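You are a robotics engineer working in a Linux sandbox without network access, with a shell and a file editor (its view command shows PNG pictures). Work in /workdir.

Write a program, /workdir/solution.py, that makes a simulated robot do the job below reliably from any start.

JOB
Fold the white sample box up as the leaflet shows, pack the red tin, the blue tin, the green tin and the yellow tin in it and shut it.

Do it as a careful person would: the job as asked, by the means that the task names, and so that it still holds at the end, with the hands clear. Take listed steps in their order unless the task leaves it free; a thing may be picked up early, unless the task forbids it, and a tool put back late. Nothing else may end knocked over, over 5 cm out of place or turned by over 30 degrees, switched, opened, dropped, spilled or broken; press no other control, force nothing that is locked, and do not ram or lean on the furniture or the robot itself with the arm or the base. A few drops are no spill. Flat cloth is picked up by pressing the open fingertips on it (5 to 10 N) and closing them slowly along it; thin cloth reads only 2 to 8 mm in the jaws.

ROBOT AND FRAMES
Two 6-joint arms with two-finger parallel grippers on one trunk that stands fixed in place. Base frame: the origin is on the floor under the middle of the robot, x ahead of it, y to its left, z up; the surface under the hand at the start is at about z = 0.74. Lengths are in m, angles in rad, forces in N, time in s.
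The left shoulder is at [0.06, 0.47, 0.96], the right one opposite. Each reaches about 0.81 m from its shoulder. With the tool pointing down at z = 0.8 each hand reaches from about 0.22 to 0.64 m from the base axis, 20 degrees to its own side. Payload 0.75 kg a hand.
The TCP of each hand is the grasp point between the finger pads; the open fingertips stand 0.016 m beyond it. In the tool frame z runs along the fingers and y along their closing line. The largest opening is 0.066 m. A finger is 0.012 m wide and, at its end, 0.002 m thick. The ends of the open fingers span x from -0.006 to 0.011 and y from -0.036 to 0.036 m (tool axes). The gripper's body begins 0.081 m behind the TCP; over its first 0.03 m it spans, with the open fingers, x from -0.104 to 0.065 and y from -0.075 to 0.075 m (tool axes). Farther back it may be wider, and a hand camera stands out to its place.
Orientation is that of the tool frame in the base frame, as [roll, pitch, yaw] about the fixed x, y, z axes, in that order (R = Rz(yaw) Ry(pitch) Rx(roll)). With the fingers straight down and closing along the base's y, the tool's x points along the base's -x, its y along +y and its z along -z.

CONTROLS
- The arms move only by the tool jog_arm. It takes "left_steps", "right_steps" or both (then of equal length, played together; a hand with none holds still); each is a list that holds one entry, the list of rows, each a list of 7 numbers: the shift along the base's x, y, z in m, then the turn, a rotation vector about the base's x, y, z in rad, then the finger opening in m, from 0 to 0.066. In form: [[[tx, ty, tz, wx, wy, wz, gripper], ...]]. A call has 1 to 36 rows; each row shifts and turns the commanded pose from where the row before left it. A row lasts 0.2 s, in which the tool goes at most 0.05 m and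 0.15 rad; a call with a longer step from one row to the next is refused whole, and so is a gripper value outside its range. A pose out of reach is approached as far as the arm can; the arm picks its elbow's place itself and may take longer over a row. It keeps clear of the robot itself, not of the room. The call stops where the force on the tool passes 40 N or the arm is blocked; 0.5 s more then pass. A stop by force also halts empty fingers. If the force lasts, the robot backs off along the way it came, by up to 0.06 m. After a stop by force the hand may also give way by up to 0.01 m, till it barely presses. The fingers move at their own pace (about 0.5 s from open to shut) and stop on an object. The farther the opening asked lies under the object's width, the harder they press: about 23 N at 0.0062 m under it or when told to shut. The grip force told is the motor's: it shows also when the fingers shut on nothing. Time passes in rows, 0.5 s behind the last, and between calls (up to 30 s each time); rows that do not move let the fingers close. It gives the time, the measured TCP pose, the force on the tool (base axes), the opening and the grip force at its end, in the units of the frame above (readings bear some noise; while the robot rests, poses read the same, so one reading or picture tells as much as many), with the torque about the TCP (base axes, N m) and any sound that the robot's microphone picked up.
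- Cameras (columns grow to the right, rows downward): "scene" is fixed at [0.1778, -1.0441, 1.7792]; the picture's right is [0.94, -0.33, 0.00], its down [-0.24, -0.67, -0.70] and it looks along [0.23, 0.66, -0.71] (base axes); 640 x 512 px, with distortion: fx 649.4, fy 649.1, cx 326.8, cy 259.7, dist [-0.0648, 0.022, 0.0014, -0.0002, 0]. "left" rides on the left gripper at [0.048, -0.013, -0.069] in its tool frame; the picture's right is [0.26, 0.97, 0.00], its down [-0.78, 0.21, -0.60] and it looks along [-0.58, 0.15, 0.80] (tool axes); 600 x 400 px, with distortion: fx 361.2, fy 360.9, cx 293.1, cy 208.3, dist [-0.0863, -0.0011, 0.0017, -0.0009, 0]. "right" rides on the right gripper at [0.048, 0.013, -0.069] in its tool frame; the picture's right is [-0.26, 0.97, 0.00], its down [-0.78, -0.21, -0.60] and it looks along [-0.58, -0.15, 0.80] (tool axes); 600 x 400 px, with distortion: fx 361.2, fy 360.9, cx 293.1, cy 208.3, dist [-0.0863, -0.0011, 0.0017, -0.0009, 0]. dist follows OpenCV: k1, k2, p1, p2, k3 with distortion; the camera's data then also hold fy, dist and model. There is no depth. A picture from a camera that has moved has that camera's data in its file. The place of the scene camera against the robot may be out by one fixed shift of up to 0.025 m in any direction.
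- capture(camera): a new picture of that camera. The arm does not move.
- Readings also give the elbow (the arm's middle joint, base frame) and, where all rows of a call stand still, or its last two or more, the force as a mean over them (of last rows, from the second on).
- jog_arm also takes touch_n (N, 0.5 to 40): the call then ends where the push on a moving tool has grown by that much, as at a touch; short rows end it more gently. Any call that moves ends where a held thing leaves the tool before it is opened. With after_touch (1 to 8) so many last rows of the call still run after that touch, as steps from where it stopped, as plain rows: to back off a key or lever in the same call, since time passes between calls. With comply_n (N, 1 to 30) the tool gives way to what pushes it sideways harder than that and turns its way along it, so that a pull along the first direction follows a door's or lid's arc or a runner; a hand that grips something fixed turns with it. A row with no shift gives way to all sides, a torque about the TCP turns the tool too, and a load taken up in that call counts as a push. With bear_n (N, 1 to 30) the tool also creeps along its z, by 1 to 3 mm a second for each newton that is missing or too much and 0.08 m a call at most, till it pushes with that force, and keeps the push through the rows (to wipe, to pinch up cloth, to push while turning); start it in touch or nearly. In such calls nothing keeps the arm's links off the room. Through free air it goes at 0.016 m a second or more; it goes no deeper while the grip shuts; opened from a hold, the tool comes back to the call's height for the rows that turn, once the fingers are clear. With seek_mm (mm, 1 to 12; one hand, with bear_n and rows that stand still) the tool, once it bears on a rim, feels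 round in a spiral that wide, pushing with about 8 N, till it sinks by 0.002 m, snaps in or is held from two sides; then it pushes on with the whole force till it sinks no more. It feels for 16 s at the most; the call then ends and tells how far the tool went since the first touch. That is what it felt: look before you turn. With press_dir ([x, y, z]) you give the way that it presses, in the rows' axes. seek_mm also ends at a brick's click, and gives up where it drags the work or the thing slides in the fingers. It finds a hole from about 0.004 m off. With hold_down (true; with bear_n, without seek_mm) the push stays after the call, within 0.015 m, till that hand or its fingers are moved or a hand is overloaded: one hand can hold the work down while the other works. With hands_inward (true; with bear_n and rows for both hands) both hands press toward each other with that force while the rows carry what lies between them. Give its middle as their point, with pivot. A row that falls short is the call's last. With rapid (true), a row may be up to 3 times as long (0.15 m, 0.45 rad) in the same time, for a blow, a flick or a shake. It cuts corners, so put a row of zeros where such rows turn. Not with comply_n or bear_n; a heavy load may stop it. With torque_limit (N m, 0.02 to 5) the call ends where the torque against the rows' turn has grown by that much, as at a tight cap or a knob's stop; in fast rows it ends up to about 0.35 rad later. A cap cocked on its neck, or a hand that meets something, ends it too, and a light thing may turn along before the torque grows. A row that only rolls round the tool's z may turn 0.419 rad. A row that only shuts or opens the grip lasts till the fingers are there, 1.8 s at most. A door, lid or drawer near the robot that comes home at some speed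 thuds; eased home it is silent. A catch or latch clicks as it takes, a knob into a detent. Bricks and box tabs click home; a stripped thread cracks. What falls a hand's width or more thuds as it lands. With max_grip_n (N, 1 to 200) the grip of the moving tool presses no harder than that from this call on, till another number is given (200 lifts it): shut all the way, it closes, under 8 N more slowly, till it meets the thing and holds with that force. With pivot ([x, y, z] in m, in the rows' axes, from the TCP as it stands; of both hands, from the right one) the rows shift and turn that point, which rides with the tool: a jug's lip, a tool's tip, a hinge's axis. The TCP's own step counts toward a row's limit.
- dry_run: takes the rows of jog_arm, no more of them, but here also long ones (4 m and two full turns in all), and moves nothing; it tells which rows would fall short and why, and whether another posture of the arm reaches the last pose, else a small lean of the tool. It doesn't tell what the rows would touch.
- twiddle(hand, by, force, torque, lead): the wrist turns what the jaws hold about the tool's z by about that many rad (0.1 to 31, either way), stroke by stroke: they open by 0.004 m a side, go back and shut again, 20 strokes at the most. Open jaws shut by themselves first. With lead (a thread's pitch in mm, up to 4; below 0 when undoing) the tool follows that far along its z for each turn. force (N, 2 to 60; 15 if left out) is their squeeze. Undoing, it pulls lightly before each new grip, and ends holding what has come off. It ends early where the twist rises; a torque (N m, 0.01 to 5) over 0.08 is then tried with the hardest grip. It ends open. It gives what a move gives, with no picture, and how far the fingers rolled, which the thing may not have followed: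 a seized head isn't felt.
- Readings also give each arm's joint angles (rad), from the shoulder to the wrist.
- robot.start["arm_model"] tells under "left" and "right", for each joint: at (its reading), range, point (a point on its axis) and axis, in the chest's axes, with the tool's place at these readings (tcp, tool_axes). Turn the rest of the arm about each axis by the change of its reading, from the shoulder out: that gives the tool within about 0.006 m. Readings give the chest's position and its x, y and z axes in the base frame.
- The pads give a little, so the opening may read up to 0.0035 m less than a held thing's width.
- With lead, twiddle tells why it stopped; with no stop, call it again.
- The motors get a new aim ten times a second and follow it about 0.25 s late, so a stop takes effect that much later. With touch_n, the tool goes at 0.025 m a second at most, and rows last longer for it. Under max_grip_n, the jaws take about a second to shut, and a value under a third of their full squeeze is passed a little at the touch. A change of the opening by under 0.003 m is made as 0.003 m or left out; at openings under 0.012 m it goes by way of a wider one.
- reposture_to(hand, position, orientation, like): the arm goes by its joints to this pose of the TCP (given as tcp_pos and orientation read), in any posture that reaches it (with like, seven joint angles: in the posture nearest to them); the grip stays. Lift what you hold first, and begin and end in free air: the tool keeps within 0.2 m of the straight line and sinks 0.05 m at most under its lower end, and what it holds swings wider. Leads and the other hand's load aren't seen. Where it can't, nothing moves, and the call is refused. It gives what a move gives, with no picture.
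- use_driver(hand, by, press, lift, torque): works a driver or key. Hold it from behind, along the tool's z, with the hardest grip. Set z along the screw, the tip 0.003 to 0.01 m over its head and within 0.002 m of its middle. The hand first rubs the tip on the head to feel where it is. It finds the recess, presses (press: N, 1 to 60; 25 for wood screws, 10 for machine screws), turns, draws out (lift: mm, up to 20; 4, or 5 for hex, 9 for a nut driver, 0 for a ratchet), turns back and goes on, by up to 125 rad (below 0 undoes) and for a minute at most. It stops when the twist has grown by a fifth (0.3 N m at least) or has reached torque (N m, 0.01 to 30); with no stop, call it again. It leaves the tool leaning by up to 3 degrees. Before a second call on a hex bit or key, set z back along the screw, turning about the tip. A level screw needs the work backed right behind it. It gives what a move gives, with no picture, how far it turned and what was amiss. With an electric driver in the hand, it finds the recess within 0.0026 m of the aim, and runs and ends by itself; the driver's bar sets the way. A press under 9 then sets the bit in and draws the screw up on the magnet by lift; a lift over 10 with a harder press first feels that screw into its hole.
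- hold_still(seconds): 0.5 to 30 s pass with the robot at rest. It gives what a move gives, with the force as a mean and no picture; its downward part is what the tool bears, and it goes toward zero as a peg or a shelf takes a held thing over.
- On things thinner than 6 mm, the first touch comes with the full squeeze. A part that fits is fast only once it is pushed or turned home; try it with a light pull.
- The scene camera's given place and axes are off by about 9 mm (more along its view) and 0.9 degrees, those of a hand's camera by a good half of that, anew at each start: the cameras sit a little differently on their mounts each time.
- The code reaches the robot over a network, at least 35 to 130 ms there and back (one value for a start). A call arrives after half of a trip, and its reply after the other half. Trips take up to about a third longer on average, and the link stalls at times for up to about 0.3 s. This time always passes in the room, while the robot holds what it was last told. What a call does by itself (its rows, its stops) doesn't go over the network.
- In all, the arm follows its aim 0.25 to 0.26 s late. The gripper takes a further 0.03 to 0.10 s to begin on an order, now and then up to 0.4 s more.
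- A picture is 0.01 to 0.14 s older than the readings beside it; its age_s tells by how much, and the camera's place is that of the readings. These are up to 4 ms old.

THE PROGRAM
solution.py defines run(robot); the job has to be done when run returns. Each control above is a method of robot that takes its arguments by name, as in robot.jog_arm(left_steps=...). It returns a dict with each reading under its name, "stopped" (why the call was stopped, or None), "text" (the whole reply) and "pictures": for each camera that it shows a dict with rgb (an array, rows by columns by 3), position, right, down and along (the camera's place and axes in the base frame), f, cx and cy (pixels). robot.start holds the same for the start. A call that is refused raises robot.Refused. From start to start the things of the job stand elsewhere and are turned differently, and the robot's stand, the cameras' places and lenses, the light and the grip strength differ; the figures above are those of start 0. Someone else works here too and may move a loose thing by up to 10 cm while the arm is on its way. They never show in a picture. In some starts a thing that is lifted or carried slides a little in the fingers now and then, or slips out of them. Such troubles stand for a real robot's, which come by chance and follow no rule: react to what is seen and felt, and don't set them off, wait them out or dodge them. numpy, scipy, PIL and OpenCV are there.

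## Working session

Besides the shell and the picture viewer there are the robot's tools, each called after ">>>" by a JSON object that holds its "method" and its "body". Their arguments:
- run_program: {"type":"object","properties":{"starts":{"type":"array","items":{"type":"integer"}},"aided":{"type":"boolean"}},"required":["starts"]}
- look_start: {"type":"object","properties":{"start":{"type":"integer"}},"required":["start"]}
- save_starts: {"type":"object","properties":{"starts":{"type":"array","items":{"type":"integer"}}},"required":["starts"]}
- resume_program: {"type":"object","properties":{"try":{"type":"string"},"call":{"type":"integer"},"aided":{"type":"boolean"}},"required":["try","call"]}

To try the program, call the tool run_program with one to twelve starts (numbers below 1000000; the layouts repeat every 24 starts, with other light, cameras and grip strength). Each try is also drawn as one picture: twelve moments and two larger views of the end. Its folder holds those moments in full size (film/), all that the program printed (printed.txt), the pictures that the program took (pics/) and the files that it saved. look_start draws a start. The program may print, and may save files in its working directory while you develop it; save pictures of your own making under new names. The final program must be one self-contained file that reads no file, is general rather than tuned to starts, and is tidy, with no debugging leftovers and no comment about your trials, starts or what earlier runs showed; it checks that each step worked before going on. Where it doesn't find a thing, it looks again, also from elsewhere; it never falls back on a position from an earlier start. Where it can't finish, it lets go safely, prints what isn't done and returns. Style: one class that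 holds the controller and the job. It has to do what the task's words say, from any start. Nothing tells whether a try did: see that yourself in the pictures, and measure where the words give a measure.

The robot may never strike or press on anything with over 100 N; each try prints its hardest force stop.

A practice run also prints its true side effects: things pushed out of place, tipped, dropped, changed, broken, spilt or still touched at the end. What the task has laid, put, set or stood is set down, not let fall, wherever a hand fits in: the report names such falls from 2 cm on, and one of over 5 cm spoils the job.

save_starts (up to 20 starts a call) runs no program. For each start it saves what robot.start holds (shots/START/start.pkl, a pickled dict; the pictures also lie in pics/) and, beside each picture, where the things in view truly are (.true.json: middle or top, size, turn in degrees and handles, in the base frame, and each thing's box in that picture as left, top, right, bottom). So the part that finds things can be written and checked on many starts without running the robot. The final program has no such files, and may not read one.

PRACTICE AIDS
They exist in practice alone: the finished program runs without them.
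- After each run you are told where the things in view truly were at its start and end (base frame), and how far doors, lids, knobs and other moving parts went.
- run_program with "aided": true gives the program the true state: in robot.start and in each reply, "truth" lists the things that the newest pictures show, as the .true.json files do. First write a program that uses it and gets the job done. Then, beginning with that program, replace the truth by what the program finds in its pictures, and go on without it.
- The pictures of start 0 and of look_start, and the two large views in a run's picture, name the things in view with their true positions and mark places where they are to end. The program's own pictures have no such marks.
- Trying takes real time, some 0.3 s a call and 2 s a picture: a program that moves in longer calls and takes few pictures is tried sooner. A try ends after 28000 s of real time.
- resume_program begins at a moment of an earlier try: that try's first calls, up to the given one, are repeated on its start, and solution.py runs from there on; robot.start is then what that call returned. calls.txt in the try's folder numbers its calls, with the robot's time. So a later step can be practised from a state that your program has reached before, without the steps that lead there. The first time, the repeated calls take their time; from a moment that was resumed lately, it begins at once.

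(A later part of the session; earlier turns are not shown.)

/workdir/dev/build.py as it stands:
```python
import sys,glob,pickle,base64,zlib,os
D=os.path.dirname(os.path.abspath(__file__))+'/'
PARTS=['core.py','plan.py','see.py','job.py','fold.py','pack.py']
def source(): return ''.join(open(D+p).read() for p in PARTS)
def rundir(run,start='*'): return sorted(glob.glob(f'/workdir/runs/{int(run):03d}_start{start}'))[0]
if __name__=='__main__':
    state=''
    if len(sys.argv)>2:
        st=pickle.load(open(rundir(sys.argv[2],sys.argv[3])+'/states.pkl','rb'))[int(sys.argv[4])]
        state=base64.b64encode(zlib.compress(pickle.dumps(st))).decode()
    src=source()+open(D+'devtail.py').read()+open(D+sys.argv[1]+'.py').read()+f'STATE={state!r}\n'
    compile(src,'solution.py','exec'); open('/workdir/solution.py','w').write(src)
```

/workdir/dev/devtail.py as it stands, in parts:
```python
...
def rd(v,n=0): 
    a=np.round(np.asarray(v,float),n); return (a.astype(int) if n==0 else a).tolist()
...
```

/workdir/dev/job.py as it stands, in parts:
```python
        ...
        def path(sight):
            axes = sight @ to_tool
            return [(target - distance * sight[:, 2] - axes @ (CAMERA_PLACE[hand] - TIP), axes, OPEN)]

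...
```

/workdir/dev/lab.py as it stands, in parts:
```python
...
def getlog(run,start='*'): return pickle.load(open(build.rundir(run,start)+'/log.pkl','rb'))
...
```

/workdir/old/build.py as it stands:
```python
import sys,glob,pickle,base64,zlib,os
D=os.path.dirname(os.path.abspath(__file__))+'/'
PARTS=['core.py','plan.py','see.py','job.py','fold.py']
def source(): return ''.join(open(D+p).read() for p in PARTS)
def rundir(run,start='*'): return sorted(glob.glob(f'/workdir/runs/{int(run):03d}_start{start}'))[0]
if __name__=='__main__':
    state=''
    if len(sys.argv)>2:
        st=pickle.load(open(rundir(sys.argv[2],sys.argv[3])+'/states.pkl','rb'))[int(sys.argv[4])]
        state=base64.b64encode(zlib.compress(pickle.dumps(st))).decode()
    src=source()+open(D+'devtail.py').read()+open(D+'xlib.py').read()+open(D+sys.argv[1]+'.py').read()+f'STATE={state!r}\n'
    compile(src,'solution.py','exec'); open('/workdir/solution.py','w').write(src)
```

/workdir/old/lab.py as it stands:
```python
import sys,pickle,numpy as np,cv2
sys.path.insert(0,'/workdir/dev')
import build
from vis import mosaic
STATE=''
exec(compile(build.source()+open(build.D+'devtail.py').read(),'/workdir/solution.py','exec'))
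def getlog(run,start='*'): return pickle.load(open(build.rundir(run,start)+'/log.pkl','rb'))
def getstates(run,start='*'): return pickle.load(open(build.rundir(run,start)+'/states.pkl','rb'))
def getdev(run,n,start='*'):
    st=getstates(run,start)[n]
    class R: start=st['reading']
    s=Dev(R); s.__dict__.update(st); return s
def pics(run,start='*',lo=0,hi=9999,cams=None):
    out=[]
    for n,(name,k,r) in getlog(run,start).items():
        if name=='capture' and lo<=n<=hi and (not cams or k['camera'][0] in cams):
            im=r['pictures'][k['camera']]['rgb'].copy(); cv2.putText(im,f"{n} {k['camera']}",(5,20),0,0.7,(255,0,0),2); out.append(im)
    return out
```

>>> {"method": "run_program", "body": {"starts": [2,5,11,15,20,22,0,16], "aided": true}}

```text
start 2: the program ran to its end; ended at 817 s after 286 calls; force stops 5, the hardest at 40 N; side effects: tin board was pushed out of place; sample box is still touched; picture: runs/050_start2/film.png
truly, at the start (base frame, m): white sample box middle [0.471, -0.059, 0.745], turned -4.0 degrees; red tin middle [0.319, -0.265, 0.754], turned -101.0 degrees; white sample box inside top [0.471, -0.057, 0.747], turned -4.0 degrees; blue tin middle [0.397, -0.264, 0.754], turned -92.0 degrees; green tin middle [0.475, -0.263, 0.754], turned -83.0 degrees; yellow tin middle [0.553, -0.262, 0.754], turned -74.0 degrees; white sample box left back ear middle [0.368, 0.05, 0.743], turned to -0.0 degrees (shut 90.0, open 0.0); white sample box left side middle [0.36, -0.051, 0.742], turned to 0.0 degrees (shut 90.0, open 0.0); white sample box back wall middle [0.479, 0.042, 0.746], turned to -0.6 degrees (shut 90.0, open 0.0); white sample box left lid wing middle [0.385, 0.148, 0.742], turned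 to 0.1 degrees (shut 90.0, open 0.0); white sample box lid middle [0.486, 0.138, 0.745], turned to 0.0 degrees (shut 90.0, open 0.0); white sample box left front ear middle [0.353, -0.153, 0.742], turned to 0.6 degrees (shut 90.0, open 0.0); tin carrier middle [0.436, -0.264, 0.743], turned -89.0 degrees; green cloth middle [0.46, -0.464, 0.758], its own corners [[0.438, -0.356, 0.741], [0.443, -0.473, 0.745], [0.451, -0.629, 0.741], [0.55, -0.395, 0.741]], 38% lying open; white sample box front wall middle [0.464, -0.16, 0.745], turned to 0.8 degrees (shut 90.0, open 0.0); white sample box wall top middle [0.462, -0.183, 0.746], turned to 0.4 degrees (shut 90.0, open 0.0)
truly, at the end (base frame, m): white sample box middle [0.403, -0.007, 0.742], turned 1.0 degrees; red tin middle [0.358, -0.232, 0.754], turned -94.0 degrees; white sample box inside top [0.403, -0.005, 0.743], turned 1.0 degrees; blue tin middle [0.411, -0.24, 0.754], turned -68.0 degrees; green tin middle [0.444, -0.28, 0.748], turned -30.0 degrees; yellow tin middle [0.608, -0.208, 0.754], turned -73.0 degrees; white sample box left front ear middle [0.293, -0.11, 0.742], turned to 0.5 degrees (shut 90.0, open 0.0); white sample box left side middle [0.292, -0.008, 0.742], turned to 0.0 degrees (shut 90.0, open 0.0); white sample box front wall middle [0.404, -0.108, 0.742], turned to 0.9 degrees (shut 90.0, open 0.0); white sample box wall top middle [0.404, -0.131, 0.742], turned to 0.1 degrees (shut 90.0, open 0.0); white sample box right side middle [0.512, -0.005, 0.75], turned to 24.1 degrees (shut 90.0, open 0.0); white sample box inner wall middle [0.404, -0.153, 0.743], turned to 0.1 degrees (shut 90.0, open 0.0); white sample box right front ear middle [0.513, -0.108, 0.75], turned to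 0.7 degrees (shut 90.0, open 0.0); white sample box back wall middle [0.402, 0.095, 0.742], turned to 0.0 degrees (shut 90.0, open 0.0); white sample box left back ear middle [0.291, 0.093, 0.742], turned to 0.2 degrees (shut 90.0, open 0.0); white sample box right back ear middle [0.51, 0.095, 0.75], turned to 2.7 degrees (shut 90.0, open 0.0)
truly, parts that move: white sample box left back ear turns from 90 (shut) to 0 (open) degrees: -0 at the start, -0 to 0.4 on the way, 0.2 at the end; white sample box left side turns from 90 (shut) to 0 (open) degrees: 0 at the start, 0 to 1.6 on the way, 0 at the end; white sample box back wall turns from 90 (shut) to 0 (open) degrees: -0.6 at the start, -1.7 to 0.3 on the way, 0 at the end; white sample box left lid wing turns from 90 (shut) to 0 (open) degrees: 0.1 at the start, 0.1 to 1.6 on the way, 1.3 at the end; white sample box lid turns from 90 (shut) to 0 (open) degrees: 0 at the start, -0.7 to 1.1 on the way, 0.5 at the end; white sample box left front ear turns from 90 (shut) to 0 (open) degrees: 0.6 at the start, 0.5 to 1.5 on the way, 0.5 at the end; white sample box front wall turns from 90 (shut) to 0 (open) degrees: 0.8 at the start, -0.1 to 3.9 on the way, 0.9 at the end; white sample box wall top turns from 90 (shut) to 0 (open) degrees: 0.4 at the start, -0 to 2.8 on the way, 0.1 at the end
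64 STOP row 4 (left hand): the force on the tool passed i
96 STOP row 2 (left hand): the force on the tool passed i
123 STOP row 1 (right hand): the force on the tool passed 
206 STOP row 6 (left hand): the force on the tool passed i
286 STOP row 19 (left hand): the force on the tool passed 
Traceback (most recent call last): 1754, in run 1759, in exp 1750, in job 1165, in lift_side 1095, in achieve 1121, in pry_side 947, in perform 1702, in work 940, in work 220, in drive 233, in play 1685, in call
SystemError: stops

 0@0 1@31 2@34 3@253 4@282
286  box [403, -7, 742] y1 t0 wL?=1 beR=3 sR=24
== end @286 t=817

start 5: the program ran to its end; ended at 458 s after 160 calls; force stops 0; side effects: sample box is still touched; picture: runs/050_start5/film.png
truly, at the start (base frame, m): white sample box middle [0.45, 0.019, 0.743], turned 19.0 degrees; red tin middle [0.548, -0.272, 0.754], turned 67.0 degrees; white sample box inside top [0.449, 0.021, 0.744], turned 19.0 degrees; blue tin middle [0.471, -0.258, 0.754], turned 76.0 degrees; green tin middle [0.394, -0.244, 0.754], turned 85.0 degrees; white sample box left back ear middle [0.312, 0.077, 0.742], turned to 0.2 degrees (shut 90.0, open 0.0); white sample box left side middle [0.345, -0.018, 0.742], turned to 0.0 degrees (shut 90.0, open 0.0); white sample box back wall middle [0.416, 0.115, 0.742], turned to 0.1 degrees (shut 90.0, open 0.0); green cloth middle [0.46, -0.464, 0.758], its own corners [[0.438, -0.356, 0.741], [0.443, -0.473, 0.745], [0.451, -0.629, 0.741], [0.55, -0.396, 0.741]], 38% lying open; tin carrier middle [0.433, -0.251, 0.743], turned 79.0 degrees; white sample box left lid wing middle [0.288, 0.174, 0.742], turned to 0.1 degrees (shut 90.0, open 0.0); white sample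 box left front ear middle [0.379, -0.114, 0.743], turned to -0.0 degrees (shut 90.0, open 0.0); white sample box lid middle [0.384, 0.205, 0.742], turned to 0.2 degrees (shut 90.0, open 0.0); white sample box front wall middle [0.483, -0.077, 0.743], turned to -0.1 degrees (shut 90.0, open 0.0); white sample box wall top middle [0.491, -0.098, 0.743], turned to -0.0 degrees (shut 90.0, open 0.0); white sample box right back ear middle [0.521, 0.15, 0.743], turned to -0.0 degrees (shut 90.0, open 0.0)
truly, at the end (base frame, m): white sample box middle [0.409, -0.01, 0.741], turned 2.0 degrees; red tin middle [0.548, -0.272, 0.754], turned 67.0 degrees; white sample box inside top [0.409, -0.008, 0.743], turned 2.0 degrees; blue tin middle [0.471, -0.258, 0.754], turned 76.0 degrees; green tin middle [0.394, -0.244, 0.754], turned 85.0 degrees; yellow tin middle [0.318, -0.23, 0.754], turned 94.0 degrees; white sample box right side middle [0.5, -0.006, 0.761], turned to 90.8 degrees (shut 90.0, open 0.0); white sample box left side middle [0.319, -0.014, 0.761], turned to 94.6 degrees (shut 90.0, open 0.0); white sample box back wall middle [0.405, 0.091, 0.741], turned to 0.0 degrees (shut 90.0, open 0.0); white sample box front wall middle [0.413, -0.111, 0.742], turned to 0.1 degrees (shut 90.0, open 0.0); white sample box wall top middle [0.414, -0.134, 0.742], turned to -0.0 degrees (shut 90.0, open 0.0); white sample box right back ear middle [0.508, 0.091, 0.761], turned to -33.4 degrees (shut 90.0, open 0.0); white sample box left back ear middle [0.3, 0.08, 0.762], turned to -43.4 degrees (shut 90.0, open 0.0); white sample box right front ear middle [0.517, -0.104, 0.761], turned to -31.5 degrees (shut 90.0, open 0.0); white sample box left front ear middle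 [0.307, -0.11, 0.762], turned to -43.4 degrees (shut 90.0, open 0.0); white sample box inner wall middle [0.415, -0.156, 0.742], turned to 0.0 degrees (shut 90.0, open 0.0)
truly, parts that move: white sample box left back ear turns from 90 (shut) to 0 (open) degrees: 0.2 at the start, -78.9 to 0.3 on the way, -43.4 at the end; white sample box left side turns from 90 (shut) to 0 (open) degrees: 0 at the start, 0 to 160.6 on the way, 94.6 at the end; white sample box back wall turns from 90 (shut) to 0 (open) degrees: 0.1 at the start, -0 to 0.1 on the way, 0 at the end; white sample box left lid wing turns from 90 (shut) to 0 (open) degrees: 0.1 at the start, 0.1 to 0.1 on the way, 0.1 at the end; white sample box left front ear turns from 90 (shut) to 0 (open) degrees: -0 at the start, -78.9 to -0 on the way, -43.4 at the end; white sample box lid turns from 90 (shut) to 0 (open) degrees: 0.2 at the start, 0 to 0.2 on the way, 0 at the end; white sample box front wall turns from 90 (shut) to 0 (open) degrees: -0.1 at the start, -0.5 to 0.1 on the way, 0.1 at the end; white sample box wall top turns from 90 (shut) to 0 (open) degrees: -0 at the start, -0 to 0.1 on the way, -0 at the end
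 0@0 1@32 2@34 3@94 4@109 5@118 6@142
160  box [409, -10, 741] y2 t0 beL=-43 sL=95 feL=-43 beR=-33 sR=91 feR=-32
== end @160 t=458

start 11: the program ran to its end; ended at 916 s after 301 calls; force stops 2, the hardest at 40 N; side effects: sample box is still touched; picture: runs/050_start11/film.png
truly, at the start (base frame, m): white sample box middle [0.433, 0.001, 0.742], turned -27.0 degrees; red tin middle [0.57, -0.244, 0.754], turned 84.0 degrees; white sample box inside top [0.434, 0.002, 0.744], turned -27.0 degrees; blue tin middle [0.492, -0.252, 0.754], turned 93.0 degrees; green tin middle [0.415, -0.26, 0.754], turned 102.0 degrees; yellow tin middle [0.337, -0.268, 0.754], turned 111.0 degrees; white sample box left side middle [0.334, 0.051, 0.742], turned to 0.2 degrees (shut 90.0, open 0.0); white sample box left front ear middle [0.288, -0.041, 0.742], turned to 0.5 degrees (shut 90.0, open 0.0); white sample box front wall middle [0.388, -0.09, 0.742], turned to 0.1 degrees (shut 90.0, open 0.0); white sample box left back ear middle [0.379, 0.14, 0.742], turned to -0.0 degrees (shut 90.0, open 0.0); white sample box wall top middle [0.377, -0.11, 0.742], turned to 0.0 degrees (shut 90.0, open 0.0); white sample box back wall middle [0.479, 0.091, 0.742], turned to -0.4 degrees (shut 90.0, open 0.0); white sample box inner wall middle [0.367, -0.13, 0.742], turned to 0.0 degrees (shut 90.0, open 0.0); tin carrier middle [0.454, -0.256, 0.743], turned 96.0 degrees; green cloth middle [0.46, -0.464, 0.758], its own corners [[0.438, -0.356, 0.741], [0.443, -0.473, 0.745], [0.451, -0.629, 0.741], [0.55, -0.395, 0.741]], 38% lying open; white sample box right side middle [0.532, -0.049, 0.743], turned to 0.6 degrees (shut 90.0, open 0.0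)
truly, at the end (base frame, m): white sample box middle [0.396, -0.006, 0.741], turned 0.0 degrees; red tin middle [0.57, -0.244, 0.754], turned 84.0 degrees; white sample box inside top [0.396, -0.004, 0.743], turned 0.0 degrees; blue tin middle [0.492, -0.252, 0.754], turned 93.0 degrees; green tin middle [0.415, -0.26, 0.754], turned 102.0 degrees; yellow tin middle [0.337, -0.268, 0.754], turned 111.0 degrees; white sample box left side middle [0.306, -0.005, 0.761], turned to 93.4 degrees (shut 90.0, open 0.0); white sample box right side middle [0.487, -0.007, 0.761], turned to 91.8 degrees (shut 90.0, open 0.0); white sample box back wall middle [0.397, 0.095, 0.741], turned to 0.0 degrees (shut 90.0, open 0.0); white sample box front wall middle [0.396, -0.107, 0.742], turned to 0.0 degrees (shut 90.0, open 0.0); white sample box wall top middle [0.396, -0.13, 0.742], turned to -0.0 degrees (shut 90.0, open 0.0); white sample box left back ear middle [0.293, 0.09, 0.762], turned to -39.9 degrees (shut 90.0, open 0.0); white sample box right back ear middle [0.501, 0.09, 0.761], turned to -35.9 degrees (shut 90.0, open 0.0); white sample box left front ear middle [0.29, -0.102, 0.762], turned to -39.9 degrees (shut 90.0, open 0.0); white sample box right front ear middle [0.5, -0.105, 0.761], turned to -33.4 degrees (shut 90.0, open 0.0); white sample box inner wall middle [0.395, -0.153, 0.742], turned to 0.0 degrees (shut 90.0, open 0.0)
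truly, parts that move: white sample box left side turns from 90 (shut) to 0 (open) degrees: 0.2 at the start, 0.2 to 159.2 on the way, 93.4 at the end; white sample box left front ear turns from 90 (shut) to 0 (open) degrees: 0.5 at the start, -74.3 to 0.5 on the way, -39.9 at the end; white sample box front wall turns from 90 (shut) to 0 (open) degrees: 0.1 at the start, 0 to 0.7 on the way, 0 at the end; white sample box left back ear turns from 90 (shut) to 0 (open) degrees: -0 at the start, -74.3 to 0.8 on the way, -39.9 at the end; white sample box wall top turns from 90 (shut) to 0 (open) degrees: 0 at the start, 0 to 0.3 on the way, -0 at the end; white sample box back wall turns from 90 (shut) to 0 (open) degrees: -0.4 at the start, -1.2 to 0.1 on the way, 0 at the end; white sample box inner wall turns from 90 (shut) to 0 (open) degrees: 0 at the start, 0 to 0.4 on the way, 0 at the end; white sample box right side turns from 90 (shut) to 0 (open) degrees: 0.6 at the start, 0.6 to 157.7 on the way, 91.8 at the end
79 STOP row 4 (left hand): the force on the tool passed i
117 STOP row 36 (right hand): the force on the tool passed
 0@0 1@32 2@35 3@228 4@250 5@259 6@284
301  box [396, -6, 741] y0 t0 sL=93 feL=-40 beL=-40 sR=92 feR=-33 beR=-36
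== end @301 t=916

start 15: the program ran to its end; ended at 574 s after 191 calls; force stops 0; side effects: sample box is still touched; picture: runs/050_start15/film.png
truly, at the start (base frame, m): white sample box middle [0.465, -0.024, 0.743], turned -5.0 degrees; red tin middle [0.307, -0.259, 0.754], turned -97.0 degrees; white sample box inside top [0.465, -0.023, 0.744], turned -5.0 degrees; blue tin middle [0.385, -0.252, 0.754], turned -88.0 degrees; green tin middle [0.462, -0.245, 0.754], turned -79.0 degrees; yellow tin middle [0.54, -0.238, 0.754], turned -70.0 degrees; white sample box left side middle [0.354, -0.015, 0.742], turned to 0.0 degrees (shut 90.0, open 0.0); white sample box left back ear middle [0.363, 0.085, 0.742], turned to -0.0 degrees (shut 90.0, open 0.0); white sample box left front ear middle [0.346, -0.117, 0.742], turned to 0.1 degrees (shut 90.0, open 0.0); white sample box back wall middle [0.474, 0.077, 0.743], turned to -0.1 degrees (shut 90.0, open 0.0); white sample box front wall middle [0.457, -0.125, 0.742], turned to -0.0 degrees (shut 90.0, open 0.0); white sample box left lid wing middle [0.381, 0.183, 0.742], turned to 0.0 degrees (shut 90.0, open 0.0); white sample box wall top middle [0.455, -0.148, 0.742], turned to -0.0 degrees (shut 90.0, open 0.0); white sample box inner wall middle [0.453, -0.17, 0.742], turned to -0.0 degrees (shut 90.0, open 0.0); white sample box lid middle [0.482, 0.172, 0.742], turned to -0.1 degrees (shut 90.0, open 0.0); tin carrier middle [0.424, -0.248, 0.743], turned -85.0 degrees
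truly, at the end (base frame, m): white sample box middle [0.405, -0.009, 0.741], turned -2.0 degrees; red tin middle [0.307, -0.259, 0.754], turned -97.0 degrees; white sample box inside top [0.405, -0.007, 0.743], turned -2.0 degrees; blue tin middle [0.385, -0.252, 0.754], turned -88.0 degrees; green tin middle [0.462, -0.245, 0.754], turned -79.0 degrees; yellow tin middle [0.54, -0.238, 0.754], turned -70.0 degrees; white sample box left side middle [0.315, -0.005, 0.761], turned to 94.0 degrees (shut 90.0, open 0.0); white sample box right side middle [0.496, -0.013, 0.761], turned to 91.9 degrees (shut 90.0, open 0.0); white sample box back wall middle [0.409, 0.092, 0.741], turned to 0.0 degrees (shut 90.0, open 0.0); white sample box front wall middle [0.401, -0.11, 0.742], turned to 0.0 degrees (shut 90.0, open 0.0); white sample box wall top middle [0.4, -0.133, 0.742], turned to 0.1 degrees (shut 90.0, open 0.0); white sample box left back ear middle [0.304, 0.09, 0.762], turned to -41.7 degrees (shut 90.0, open 0.0); white sample box right back ear middle [0.513, 0.083, 0.761], turned to -36.7 degrees (shut 90.0, open 0.0); white sample box left front ear middle [0.295, -0.101, 0.762], turned to -41.7 degrees (shut 90.0, open 0.0); white sample box right front ear middle [0.506, -0.111, 0.761], turned to -34.0 degrees (shut 90.0, open 0.0); white sample box inner wall middle [0.399, -0.156, 0.742], turned to 0.2 degrees (shut 90.0, open 0.0)
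truly, parts that move: white sample box left side turns from 90 (shut) to 0 (open) degrees: 0 at the start, 0 to 159.9 on the way, 94 at the end; white sample box left back ear turns from 90 (shut) to 0 (open) degrees: -0 at the start, -76.5 to -0 on the way, -41.7 at the end; white sample box left front ear turns from 90 (shut) to 0 (open) degrees: 0.1 at the start, -76.5 to 0.1 on the way, -41.7 at the end; white sample box back wall turns from 90 (shut) to 0 (open) degrees: -0.1 at the start, -0.8 to -0 on the way, 0 at the end; white sample box front wall turns from 90 (shut) to 0 (open) degrees: -0 at the start, -0.2 to -0 on the way, 0 at the end; white sample box left lid wing turns from 90 (shut) to 0 (open) degrees: 0 at the start, 0 to 0 on the way, 0 at the end; white sample box wall top turns from 90 (shut) to 0 (open) degrees: -0 at the start, -0 to 0.3 on the way, 0.1 at the end; white sample box inner wall turns from 90 (shut) to 0 (open) degrees: -0 at the start, -0 to 0.4 on the way, 0.2 at the end
 0@0 1@35 2@37 3@125 4@140 5@149 6@174
191  box [405, -9, 741] y-2 t0 sL=94 beL=-42 feL=-42 beR=-37 sR=92 feR=-34
== end @191 t=574

start 20: the program ran to its end; ended at 131 s after 50 calls; force stops 0; side effects: none; picture: runs/050_start20/film.png
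truly, at the start (base frame, m): white sample box middle [0.436, -0.022, 0.742], turned -23.0 degrees; red tin middle [0.296, -0.266, 0.754], turned -96.0 degrees; white sample box inside top [0.436, -0.02, 0.744], turned -23.0 degrees; blue tin middle [0.374, -0.258, 0.754], turned -87.0 degrees; green tin middle [0.452, -0.25, 0.754], turned -78.0 degrees; yellow tin middle [0.529, -0.242, 0.754], turned -69.0 degrees; white sample box left side middle [0.333, 0.022, 0.742], turned to 0.1 degrees (shut 90.0, open 0.0); white sample box left front ear middle [0.293, -0.073, 0.742], turned to 0.1 degrees (shut 90.0, open 0.0); white sample box left back ear middle [0.373, 0.114, 0.742], turned to -0.0 degrees (shut 90.0, open 0.0); white sample box front wall middle [0.396, -0.115, 0.742], turned to -0.0 degrees (shut 90.0, open 0.0); white sample box back wall middle [0.475, 0.071, 0.742], turned to -0.2 degrees (shut 90.0, open 0.0); white sample box wall top middle [0.387, -0.136, 0.742], turned to -0.0 degrees (shut 90.0, open 0.0); white sample box inner wall middle [0.378, -0.157, 0.742], turned to -0.0 degrees (shut 90.0, open 0.0); white sample box right side middle [0.538, -0.065, 0.743], turned to 0.0 degrees (shut 90.0, open 0.0); green cloth middle [0.46, -0.464, 0.758], its own corners [[0.438, -0.356, 0.741], [0.443, -0.473, 0.745], [0.451, -0.629, 0.741], [0.55, -0.395, 0.741]], 38% lying open; white sample box left lid wing middle [0.42, 0.202, 0.742], turned to 0.0 degrees (shut 90.0, open 0.0)
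truly, at the end (base frame, m): white sample box middle [0.436, -0.022, 0.742], turned -23.0 degrees; red tin middle [0.296, -0.266, 0.754], turned -96.0 degrees; white sample box inside top [0.436, -0.02, 0.744], turned -23.0 degrees; blue tin middle [0.374, -0.258, 0.754], turned -87.0 degrees; green tin middle [0.452, -0.25, 0.754], turned -78.0 degrees; yellow tin middle [0.529, -0.242, 0.754], turned -69.0 degrees; green cloth middle [0.46, -0.464, 0.758], its own corners [[0.438, -0.356, 0.741], [0.443, -0.473, 0.745], [0.451, -0.629, 0.741], [0.55, -0.395, 0.741]], 38% lying open; tin carrier middle [0.413, -0.254, 0.743], turned -84.0 degrees; white sample box right front ear middle [0.498, -0.16, 0.743], turned to -0.0 degrees (shut 90.0, open 0.0); white sample box inner wall middle [0.378, -0.157, 0.742], turned to -0.0 degrees (shut 90.0, open 0.0); folded blue t-shirt middle [0.486, 0.473, 0.769], turned -89.0 degrees; white sample box wall top middle [0.387, -0.136, 0.742], turned to -0.0 degrees (shut 90.0, open 0.0); folded blue t-shirt middle [0.492, 0.477, 0.749], turned -91.0 degrees; leaflet middle [0.825, -0.36, 0.873], turned -87.0 degrees; white sample box front wall middle [0.396, -0.115, 0.742], turned to -0.0 degrees (shut 90.0, open 0.0); white sample box left lid wing middle [0.42, 0.202, 0.742], turned to 0.0 degrees (shut 90.0, open 0.0)
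truly, parts that move: white sample box left side turns from 90 (shut) to 0 (open) degrees: 0.1 at the start, 0.1 to 0.1 on the way, 0.1 at the end; white sample box left front ear turns from 90 (shut) to 0 (open) degrees: 0.1 at the start, 0.1 to 0.1 on the way, 0.1 at the end; white sample box left back ear turns from 90 (shut) to 0 (open) degrees: -0 at the start, -0 to -0 on the way, -0 at the end; white sample box front wall turns from 90 (shut) to 0 (open) degrees: -0 at the start, -0 to -0 on the way, -0 at the end; white sample box back wall turns from 90 (shut) to 0 (open) degrees: -0.2 at the start, -0.2 to -0.2 on the way, -0.2 at the end; white sample box wall top turns from 90 (shut) to 0 (open) degrees: -0 at the start, -0 to -0 on the way, -0 at the end; white sample box inner wall turns from 90 (shut) to 0 (open) degrees: -0 at the start, -0 to -0 on the way, -0 at the end; white sample box right side turns from 90 (shut) to 0 (open) degrees: 0 at the start, 0 to 0 on the way, 0 at the end
Traceback (most recent call last): 1754, in run 1759, in exp 1750, in job 903, in lay_out 1489, in find_tin
<run_path>.Unfinished: the red tin was not found

 0@0 1@32
50  box [436, -22, 742] y-23 t0 beR?=1
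== end @50 t=131

start 22: the program ran to its end; ended at 658 s after 225 calls; force stops 1, the hardest at 40 N; side effects: sample box is still touched; picture: runs/050_start22/film.png
truly, at the start (base frame, m): white sample box middle [0.439, 0.02, 0.745], turned -29.0 degrees; red tin middle [0.296, -0.242, 0.754], turned -108.0 degrees; white sample box inside top [0.44, 0.021, 0.746], turned -29.0 degrees; blue tin middle [0.373, -0.25, 0.754], turned -99.0 degrees; green tin middle [0.451, -0.259, 0.754], turned -90.0 degrees; yellow tin middle [0.528, -0.267, 0.754], turned -81.0 degrees; green cloth middle [0.46, -0.464, 0.758], its own corners [[0.438, -0.356, 0.741], [0.443, -0.473, 0.745], [0.451, -0.629, 0.741], [0.55, -0.396, 0.741]], 38% lying open; tin carrier middle [0.412, -0.255, 0.743], turned -96.0 degrees; white sample box left front ear middle [0.292, -0.017, 0.742], turned to 0.4 degrees (shut 90.0, open 0.0); white sample box left side middle [0.341, 0.073, 0.743], turned to 0.1 degrees (shut 90.0, open 0.0); white sample box front wall middle [0.39, -0.069, 0.744], turned to 0.1 degrees (shut 90.0, open 0.0); white sample box wall top middle [0.379, -0.089, 0.743], turned to 0.0 degrees (shut 90.0, open 0.0); white sample box inner wall middle [0.368, -0.109, 0.743], turned to 0.0 degrees (shut 90.0, open 0.0); white sample box right front ear middle [0.487, -0.123, 0.746], turned to -0.0 degrees (shut 90.0, open 0.0); white sample box left back ear middle [0.39, 0.161, 0.744], turned to -0.0 degrees (shut 90.0, open 0.0); white sample box back wall middle [0.488, 0.108, 0.745], turned to -1.2 degrees (shut 90.0, open 0.0)
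truly, at the end (base frame, m): white sample box middle [0.397, -0.011, 0.741], turned -2.0 degrees; red tin middle [0.296, -0.242, 0.754], turned -108.0 degrees; white sample box inside top [0.397, -0.009, 0.743], turned -2.0 degrees; blue tin middle [0.373, -0.25, 0.754], turned -99.0 degrees; green tin middle [0.451, -0.259, 0.754], turned -90.0 degrees; yellow tin middle [0.528, -0.267, 0.754], turned -81.0 degrees; white sample box right side middle [0.488, -0.014, 0.761], turned to 92.0 degrees (shut 90.0, open 0.0); white sample box left side middle [0.307, -0.007, 0.761], turned to 93.9 degrees (shut 90.0, open 0.0); white sample box back wall middle [0.401, 0.09, 0.741], turned to 0.0 degrees (shut 90.0, open 0.0); white sample box front wall middle [0.394, -0.112, 0.742], turned to 0.0 degrees (shut 90.0, open 0.0); white sample box wall top middle [0.393, -0.135, 0.742], turned to -0.0 degrees (shut 90.0, open 0.0); white sample box right back ear middle [0.505, 0.081, 0.761], turned to -36.9 degrees (shut 90.0, open 0.0); white sample box left back ear middle [0.296, 0.088, 0.762], turned to -41.7 degrees (shut 90.0, open 0.0); white sample box right front ear middle [0.498, -0.113, 0.761], turned to -34.6 degrees (shut 90.0, open 0.0); white sample box left front ear middle [0.288, -0.103, 0.762], turned to -41.7 degrees (shut 90.0, open 0.0); white sample box inner wall middle [0.392, -0.157, 0.742], turned to 0.0 degrees (shut 90.0, open 0.0)
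truly, parts that move: white sample box left front ear turns from 90 (shut) to 0 (open) degrees: 0.4 at the start, -76.4 to 0.8 on the way, -41.7 at the end; white sample box left side turns from 90 (shut) to 0 (open) degrees: 0.1 at the start, 0.1 to 159.8 on the way, 93.9 at the end; white sample box front wall turns from 90 (shut) to 0 (open) degrees: 0.1 at the start, -0 to 0.3 on the way, 0 at the end; white sample box wall top turns from 90 (shut) to 0 (open) degrees: 0 at the start, 0 to 0.7 on the way, -0 at the end; white sample box inner wall turns from 90 (shut) to 0 (open) degrees: 0 at the start, 0 to 0.8 on the way, 0 at the end; white sample box right front ear turns from 90 (shut) to 0 (open) degrees: -0 at the start, -66 to 0.2 on the way, -34.6 at the end; white sample box left back ear turns from 90 (shut) to 0 (open) degrees: -0 at the start, -76.3 to 0.4 on the way, -41.7 at the end; white sample box back wall turns from 90 (shut) to 0 (open) degrees: -1.2 at the start, -1.3 to 0.1 on the way, 0 at the end
67 STOP row 21 (left hand): the force on the tool passed 
 0@0 1@33 2@35 3@153 4@175 5@184 6@208
225  box [397, -11, 741] y-2 t0 feL=-42 sL=94 feR=-35 beL=-42 flap?=1 beR=-37 sR=92
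== end @225 t=658

start 0: the program ran to its end; ended at 571 s after 193 calls; force stops 0; side effects: sample box is still touched; picture: runs/050_start0/film.png
truly, at the start (base frame, m): white sample box middle [0.427, 0.019, 0.741], turned 24.0 degrees; red tin middle [0.343, -0.239, 0.754], turned -101.0 degrees; white sample box inside top [0.426, 0.021, 0.743], turned 24.0 degrees; blue tin middle [0.421, -0.238, 0.754], turned -92.0 degrees; green tin middle [0.499, -0.237, 0.754], turned -83.0 degrees; yellow tin middle [0.577, -0.236, 0.754], turned -74.0 degrees; tin carrier middle [0.46, -0.237, 0.743], turned -89.0 degrees; green cloth middle [0.51, -0.464, 0.758], its own corners [[0.488, -0.356, 0.741], [0.493, -0.473, 0.745], [0.501, -0.629, 0.741], [0.6, -0.395, 0.741]], 38% lying open; white sample box left back ear middle [0.285, 0.065, 0.741], turned to 0.0 degrees (shut 90.0, open 0.0); white sample box left side middle [0.326, -0.026, 0.741], turned to 0.0 degrees (shut 90.0, open 0.0); white sample box back wall middle [0.385, 0.112, 0.741], turned to -0.0 degrees (shut 90.0, open 0.0); white sample box inner wall middle [0.487, -0.114, 0.741], turned to -0.0 degrees (shut 90.0, open 0.0); white sample box left lid wing middle [0.252, 0.16, 0.741], turned to 0.0 degrees (shut 90.0, open 0.0); white sample box left front ear middle [0.368, -0.12, 0.741], turned to 0.0 degrees (shut 90.0, open 0.0); white sample box wall top middle [0.478, -0.094, 0.741], turned to -0.0 degrees (shut 90.0, open 0.0); leaflet middle [0.753, -0.414, 0.873], turned -89.0 degrees
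truly, at the end (base frame, m): white sample box middle [0.401, -0.004, 0.741], turned -2.0 degrees; red tin middle [0.343, -0.239, 0.754], turned -101.0 degrees; white sample box inside top [0.401, -0.002, 0.743], turned -2.0 degrees; blue tin middle [0.421, -0.238, 0.754], turned -92.0 degrees; green tin middle [0.499, -0.237, 0.754], turned -83.0 degrees; yellow tin middle [0.577, -0.236, 0.754], turned -74.0 degrees; white sample box left side middle [0.311, -0.001, 0.761], turned to 94.2 degrees (shut 90.0, open 0.0); white sample box right side middle [0.492, -0.007, 0.761], turned to 92.2 degrees (shut 90.0, open 0.0); white sample box back wall middle [0.404, 0.097, 0.741], turned to 0.0 degrees (shut 90.0, open 0.0); white sample box front wall middle [0.398, -0.105, 0.742], turned to 0.0 degrees (shut 90.0, open 0.0); white sample box wall top middle [0.397, -0.128, 0.742], turned to -0.0 degrees (shut 90.0, open 0.0); white sample box left back ear middle [0.299, 0.094, 0.762], turned to -42.4 degrees (shut 90.0, open 0.0); white sample box right back ear middle [0.508, 0.088, 0.761], turned to -37.1 degrees (shut 90.0, open 0.0); white sample box left front ear middle [0.292, -0.097, 0.762], turned to -42.4 degrees (shut 90.0, open 0.0); white sample box right front ear middle [0.502, -0.106, 0.761], turned to -34.7 degrees (shut 90.0, open 0.0); white sample box inner wall middle [0.396, -0.151, 0.742], turned to 0.0 degrees (shut 90.0, open 0.0)
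truly, parts that move: white sample box left back ear turns from 90 (shut) to 0 (open) degrees: 0 at the start, -77.6 to 0 on the way, -42.4 at the end; white sample box left side turns from 90 (shut) to 0 (open) degrees: 0 at the start, 0 to 160.3 on the way, 94.2 at the end; white sample box back wall turns from 90 (shut) to 0 (open) degrees: -0 at the start, -0 to -0 on the way, 0 at the end; white sample box inner wall turns from 90 (shut) to 0 (open) degrees: -0 at the start, -0 to -0 on the way, 0 at the end; white sample box left lid wing turns from 90 (shut) to 0 (open) degrees: 0 at the start, 0 to 0.1 on the way, 0.1 at the end; white sample box left front ear turns from 90 (shut) to 0 (open) degrees: 0 at the start, -77.7 to 0 on the way, -42.4 at the end; white sample box wall top turns from 90 (shut) to 0 (open) degrees: -0 at the start, -0 to -0 on the way, -0 at the end; white sample box lid turns from 90 (shut) to 0 (open) degrees: -0 at the start, -0 to -0 on the way, 0 at the end
 0@0 1@35 2@37 3@98 4@134 5@143 6@173
193  box [401, -4, 741] y-2 t0 beL=-42 sL=94 feL=-42 beR=-37 sR=92 feR=-35
== end @193 t=571

start 16: the program ran to its end; ended at 524 s after 170 calls; force stops 0; side effects: sample box is still touched; picture: runs/050_start16/film.png
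truly, at the start (base frame, m): white sample box middle [0.406, 0.062, 0.742], turned -45.0 degrees; red tin middle [0.302, -0.256, 0.754], turned -100.0 degrees; white sample box inside top [0.407, 0.063, 0.744], turned -45.0 degrees; blue tin middle [0.38, -0.253, 0.754], turned -91.0 degrees; green tin middle [0.457, -0.25, 0.754], turned -82.0 degrees; yellow tin middle [0.535, -0.247, 0.754], turned -73.0 degrees; white sample box front wall middle [0.333, -0.009, 0.742], turned to -0.0 degrees (shut 90.0, open 0.0); white sample box wall top middle [0.317, -0.025, 0.742], turned to 0.0 degrees (shut 90.0, open 0.0); white sample box inner wall middle [0.301, -0.041, 0.742], turned to 0.0 degrees (shut 90.0, open 0.0); white sample box left front ear middle [0.255, 0.069, 0.742], turned to 0.1 degrees (shut 90.0, open 0.0); white sample box left side middle [0.328, 0.141, 0.742], turned to 0.0 degrees (shut 90.0, open 0.0); white sample box right front ear middle [0.41, -0.089, 0.742], turned to -0.0 degrees (shut 90.0, open 0.0); white sample box right side middle [0.483, -0.018, 0.743], turned to -0.0 degrees (shut 90.0, open 0.0); white sample box back wall middle [0.478, 0.133, 0.742], turned to 0.1 degrees (shut 90.0, open 0.0); white sample box left back ear middle [0.4, 0.211, 0.742], turned to -0.0 degrees (shut 90.0, open 0.0); tin carrier middle [0.418, -0.251, 0.743], turned -88.0 degrees
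truly, at the end (base frame, m): white sample box middle [0.398, -0.007, 0.741], turned 0.0 degrees; red tin middle [0.302, -0.256, 0.754], turned -100.0 degrees; white sample box inside top [0.398, -0.005, 0.743], turned 0.0 degrees; blue tin middle [0.38, -0.253, 0.754], turned -91.0 degrees; green tin middle [0.457, -0.25, 0.754], turned -82.0 degrees; yellow tin middle [0.535, -0.247, 0.754], turned -73.0 degrees; white sample box left side middle [0.309, -0.006, 0.761], turned to 94.5 degrees (shut 90.0, open 0.0); white sample box right side middle [0.489, -0.007, 0.761], turned to 92.0 degrees (shut 90.0, open 0.0); white sample box back wall middle [0.399, 0.094, 0.741], turned to 0.0 degrees (shut 90.0, open 0.0); white sample box front wall middle [0.398, -0.108, 0.742], turned to 0.0 degrees (shut 90.0, open 0.0); white sample box wall top middle [0.398, -0.131, 0.742], turned to -0.0 degrees (shut 90.0, open 0.0); white sample box left back ear middle [0.294, 0.088, 0.762], turned to -42.8 degrees (shut 90.0, open 0.0); white sample box right back ear middle [0.503, 0.089, 0.761], turned to -36.0 degrees (shut 90.0, open 0.0); white sample box left front ear middle [0.292, -0.102, 0.762], turned to -42.8 degrees (shut 90.0, open 0.0); white sample box right front ear middle [0.502, -0.106, 0.761], turned to -33.0 degrees (shut 90.0, open 0.0); white sample box inner wall middle [0.398, -0.153, 0.742], turned to 0.0 degrees (shut 90.0, open 0.0)
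truly, parts that move: white sample box front wall turns from 90 (shut) to 0 (open) degrees: -0 at the start, -0 to -0 on the way, 0 at the end; white sample box wall top turns from 90 (shut) to 0 (open) degrees: 0 at the start, 0 to 0 on the way, -0 at the end; white sample box inner wall turns from 90 (shut) to 0 (open) degrees: 0 at the start, 0 to 0 on the way, 0 at the end; white sample box left front ear turns from 90 (shut) to 0 (open) degrees: 0.1 at the start, -78.2 to 0.1 on the way, -42.8 at the end; white sample box left side turns from 90 (shut) to 0 (open) degrees: 0 at the start, 0 to 160.4 on the way, 94.5 at the end; white sample box right front ear turns from 90 (shut) to 0 (open) degrees: -0 at the start, -62.7 to -0 on the way, -33 at the end; white sample box right side turns from 90 (shut) to 0 (open) degrees: -0 at the start, -0 to 157.5 on the way, 92 at the end; white sample box back wall turns from 90 (shut) to 0 (open) degrees: 0.1 at the start, -0 to 0.1 on the way, 0 at the end
 0@0 1@31 2@33 3@101 4@116 5@125 6@152
170  box [398, -7, 741] y0 t0 feL=-43 sL=94 feR=-33 sR=92 beL=-43 beR=-36 wR?=1
== end @170 t=524
```

```bash
cd /workdir
cat > dev/q.sh <<'EOF'
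#!/bin/bash
# q.sh RUN START LO HI [names to drop]
grep -v -e '<travel' -e snap -e take_over -e ': fit' -e ': left' -e ': right' /workdir/runs/$(printf %03d $1)_start$2/notes.txt | awk -F: "\$1>=$3 && \$1<=$4" | sed -E "s/ (${5:-zz})\??=-?[0-9]+//g; s/ [a-zA-Z]+\??=-?[12]\b//g; s/ t0//" | cut -c1-${6:-150}
EOF
chmod +x dev/q.sh; dev/q.sh 50 2 34 290 | grep -v -e lift_off -e '<hold'
python3 - <<'EOF'
import sys; sys.path.insert(0,'/workdir/dev')
from lab import *
L=getlog(50,2); last={}
for n,(name,k,r) in L.items():
    for t in r.get('truth',[]):
        if t['name'] in('tin carrier','red tin','green tin','yellow tin','blue tin'):
            c=np.array(t['centre'])
            if t['name'] in last and np.linalg.norm(c-last[t['name']][1])>.002: print(last[t['name']][0],n,t['name'],rd((c-last[t['name']][1])*1000))
            last[t['name']]=(n,c)
EOF
```

```text
34: tins [('red', [-14, -1]), ('blue', [-13, -2]), ('green', [-15, -2]), ('yellow', [-18, -2])]
34: STEP 2 bring_blank 61 6
41: l[-88, 311, 3] e[3, 2, -59] g0 F13 r[-56, -92, 4] e[3, -1, -58] g0 F16 box [411, -3, 745] y-1 t2 rim=3 inner=4 <slide_blank
42: l[-89, 310, 61] e[2, 1, -1] g0 F9 r[-59, -90, 60] e[0, 1, -2] g0 F10 box [412, -4, 745] y-1 t2 <slide_blank
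53: cloth 2870 65 -15 [514, 54, 743]
63: l[181, 50, 1] e[-40, -14, -83] g5 F38 r[-39, 48, 3] e[13, -1, 1] g0 F19 box [421, -10, 742] y-7 front=3 sR=4 <pull_cloth
64: l[188, 47, -4] e[-33, -17, -88] g5 F23 r[-36, 46, 4] e[16, -3, 2] g0 F2 box [434, -11, 742] y-8 front=3 <pull_cloth
67: l[165, 55, 40] e[0, -2, 1] g17 F23 r[-38, 47, 3] e[14, -2, 1] g0 F19 box [435, -10, 742] y-8 front=4 <back_off
78: cloth 2365 42 -9 [546, 38, 743]
84: l[-63, 260, 42] e[-1, 0, -20] g0 F8 r[-3, -138, 40] e[0, 0, -22] g0 F9 box [410, -4, 744] y-3 t1 <slide_blank
85: l[-63, 260, 61] e[-1, 0, -1] g0 F9 r[-4, -138, 60] e[0, 0, -2] g0 F9 box [410, -4, 744] y-3 t1 <slide_blank
95: l[175, 51, 0] e[-46, -18, -84] g5 F39 r[-42, 45, 3] e[13, -2, 1] g0 F19 box [430, -6, 743] y-5 t1 beR=3 sR=3 <pull_cloth
96: l[179, 52, -4] e[-43, -17, -88] g5 F24 r[-41, 45, 4] e[15, -2, 2] g0 F1 box [441, -4, 744] y-4 t2 beR=3 <pull_cloth
99: l[162, 62, 40] e[1, -1, 0] g17 F23 r[-42, 45, 3] e[13, -2, 1] g0 F20 box [441, -4, 744] y-4 t1 beR=4 sR=3 <back_off
110: cloth 2392 31 -9 [542, 66, 743]
116: l[-46, 263, 61] e[0, 0, -1] g0 F9 r[-14, -137, 60] e[-1, 0, -2] g0 F10 box [408, -1, 745] y0 t2 beR?=3 <slide_blank
135: cloth 2261 27 -9 [510, -14, 743]
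141: l[-79, 284, 4] e[31, 12, -58] g0 F14 r[47, -95, 6] e[-28, -10, -56] g0 F21 box [396, 8, 744] y-7 t2 beR?=3 <slide_blank
142: l[-111, 272, 61] e[0, 0, -1] g0 F8 r[74, -86, 60] e[0, -1, -2] g0 F9 box [405, 6, 745] y0 t2 beR?=3 <slide_blank
148: l[-1, 250, 61] e[0, 0, -1] g0 F9 r[-2, -152, 60] e[-1, -1, -2] g0 F9 box [419, 1, 745] y0 t2 <slide_blank
154: l[-16, 257, 60] e[-2, 1, -2] g0 F10 r[-14, -146, 60] e[1, 0, -2] g0 F9 box [431, 27, 744] y3 t1 <slide_blank
160: l[-16, 232, 59] e[0, 0, -3] g0 F10 r[-33, -171, 59] e[1, -1, -3] g0 F9 box [418, 4, 744] y3 t1 <slide_blank
170: l[197, 91, 13] e[-21, 6, -71] g0 F17 r[-54, 38, 3] e[3, 0, 1] g0 F21 box [430, 29, 743] y14 t1 sR=3 <pull_cloth
171: l[219, 87, 81] e[1, 3, -3] g66 F9 r[-54, 38, 2] e[3, 0, 0] g0 F21 box [430, 27, 742] y12 sR=4 <pull_cloth
182: cloth 3267 58 -9 [522, 118, 743]
188: l[23, 230, 2] e[-1, 0, -60] g0 F21 r[-59, -167, 1] e[3, -5, -61] g0 F13 box [415, -5, 743] y3 t1 <slide_blank
189: l[22, 230, 58] e[-2, 0, -4] g0 F10 r[-61, -163, 61] e[1, 0, -1] g0 F10 box [415, -4, 743] y3 t1 <slide_blank
195: l[1, 261, 58] e[-1, 0, -4] g0 F9 r[-17, -140, 61] e[0, 1, -1] g0 F9 box [413, -1, 743] y2 <slide_blank
205: l[186, 63, 3] e[-34, -6, -81] g7 F33 r[-44, 51, 3] e[7, 0, 1] g0 F20 box [413, -4, 742] y-1 sR=5 <pull_cloth
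206: l[202, 56, 0] e[-19, -13, -84] g7 F21 r[-39, 49, 3] e[12, -2, 1] g0 F1 box [430, -6, 742] y-5 <pull_cloth
209: l[183, 62, 45] e[1, -1, 1] g19 F25 r[-40, 49, 3] e[11, -2, 1] g0 F20 box [437, -5, 742] y-4 <back_off
253: calib True 19
253: gauge (array([-0.0066, -0.0025, -0.0007]), np.float64(0.0020299146558667366), array([ 0.436 , -0.0022,  0.7422]))
253: STEP 3 lift_side('right',) 2616 32
260: l[-47, 257, 60] e[-1, -2, -2] g0 F10 r[-35, -144, 60] e[-2, 0, -2] g0 F9 box [408, -2, 742] y0 <slide_blank
267: l[-11, 258, 61] e[-3, -1, -1] g0 F9 r[-13, -142, 61] e[-2, 0, -1] g0 F9 box [401, -2, 742] y0 <slide_blank
277: l[-1, -38, 5] e[1, -4, 3] g0 F22 r[93, -54, 41] e[-18, 0, -4] g66 F22 box [402, -5, 741] y0 beR=3 sR=24 <pry_side
278: l[-1, -38, 5] e[1, -4, 3] g0 F21 r[110, -55, 46] e[0, -1, 1] g66 F23 box [402, -5, 741] y0 beR=3 sR=24 <pry_side
282: STEP 4 lift_side('left',) 2891 34
286: l[0, -38, 7] e[1, -6, 5] g0 F3 r[-96, -59, 16] e[15, -5, -30] g66 F2 box [403, -7, 742] y1 beR=3 sR=24 <pry_side
40 41 red tin [-35, 14, 0]
40 41 blue tin [-37, 30, 0]
40 41 green tin [-39, 47, 0]
40 41 yellow tin [-42, 63, 0]
40 41 tin carrier [-39, 38, 0]
63 64 yellow tin [21, -13, 0]
83 84 red tin [2, 3, 0]
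83 84 blue tin [1, 6, 0]
83 84 green tin [1, 9, 0]
83 84 yellow tin [0, 12, 0]
83 84 tin carrier [1, 7, 0]
115 116 red tin [-4, 3, 0]
115 116 blue tin [-4, 5, 0]
115 116 green tin [-6, 7, 0]
115 116 yellow tin [-5, 10, 0]
115 116 tin carrier [-5, 6, 0]
120 121 green tin [-11, -57, -2]
124 125 blue tin [-17, -29, 0]
140 141 red tin [65, 28, 0]
140 141 blue tin [65, 31, 0]
140 141 green tin [19, 2, -4]
140 141 yellow tin [63, 37, 0]
140 141 tin carrier [64, 32, 0]
141 142 red tin [26, 4, 0]
141 142 blue tin [23, 7, 0]
141 142 green tin [3, -2, 0]
141 142 yellow tin [25, 6, 0]
141 142 tin carrier [27, 4, 0]
147 148 red tin [-1, -4, 0]
147 148 blue tin [-1, -2, 0]
147 148 green tin [0, -2, 0]
147 148 yellow tin [0, -7, 0]
147 148 tin carrier [-1, -5, 0]
153 154 red tin [-12, -3, 0]
153 154 blue tin [-13, -3, 0]
153 154 yellow tin [-12, -4, 0]
153 154 tin carrier [-12, -3, 0]
159 160 red tin [0, -5, 0]
159 160 blue tin [0, -10, 0]
159 160 green tin [1, -7, 0]
159 160 yellow tin [4, -26, 0]
159 160 tin carrier [2, -16, 0]
187 188 red tin [-1, -3, 0]
187 188 blue tin [-1, -4, 0]
187 188 green tin [0, -5, 0]
187 188 yellow tin [0, -9, 0]
187 188 tin carrier [0, -6, 0]
204 205 yellow tin [0, -3, 0]
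205 206 red tin [0, -2, 0]
205 206 blue tin [-1, -5, 0]
205 206 green tin [1, -6, 0]
205 206 yellow tin [0, -11, 0]
198 212 tin carrier [1, -9, 0]
```

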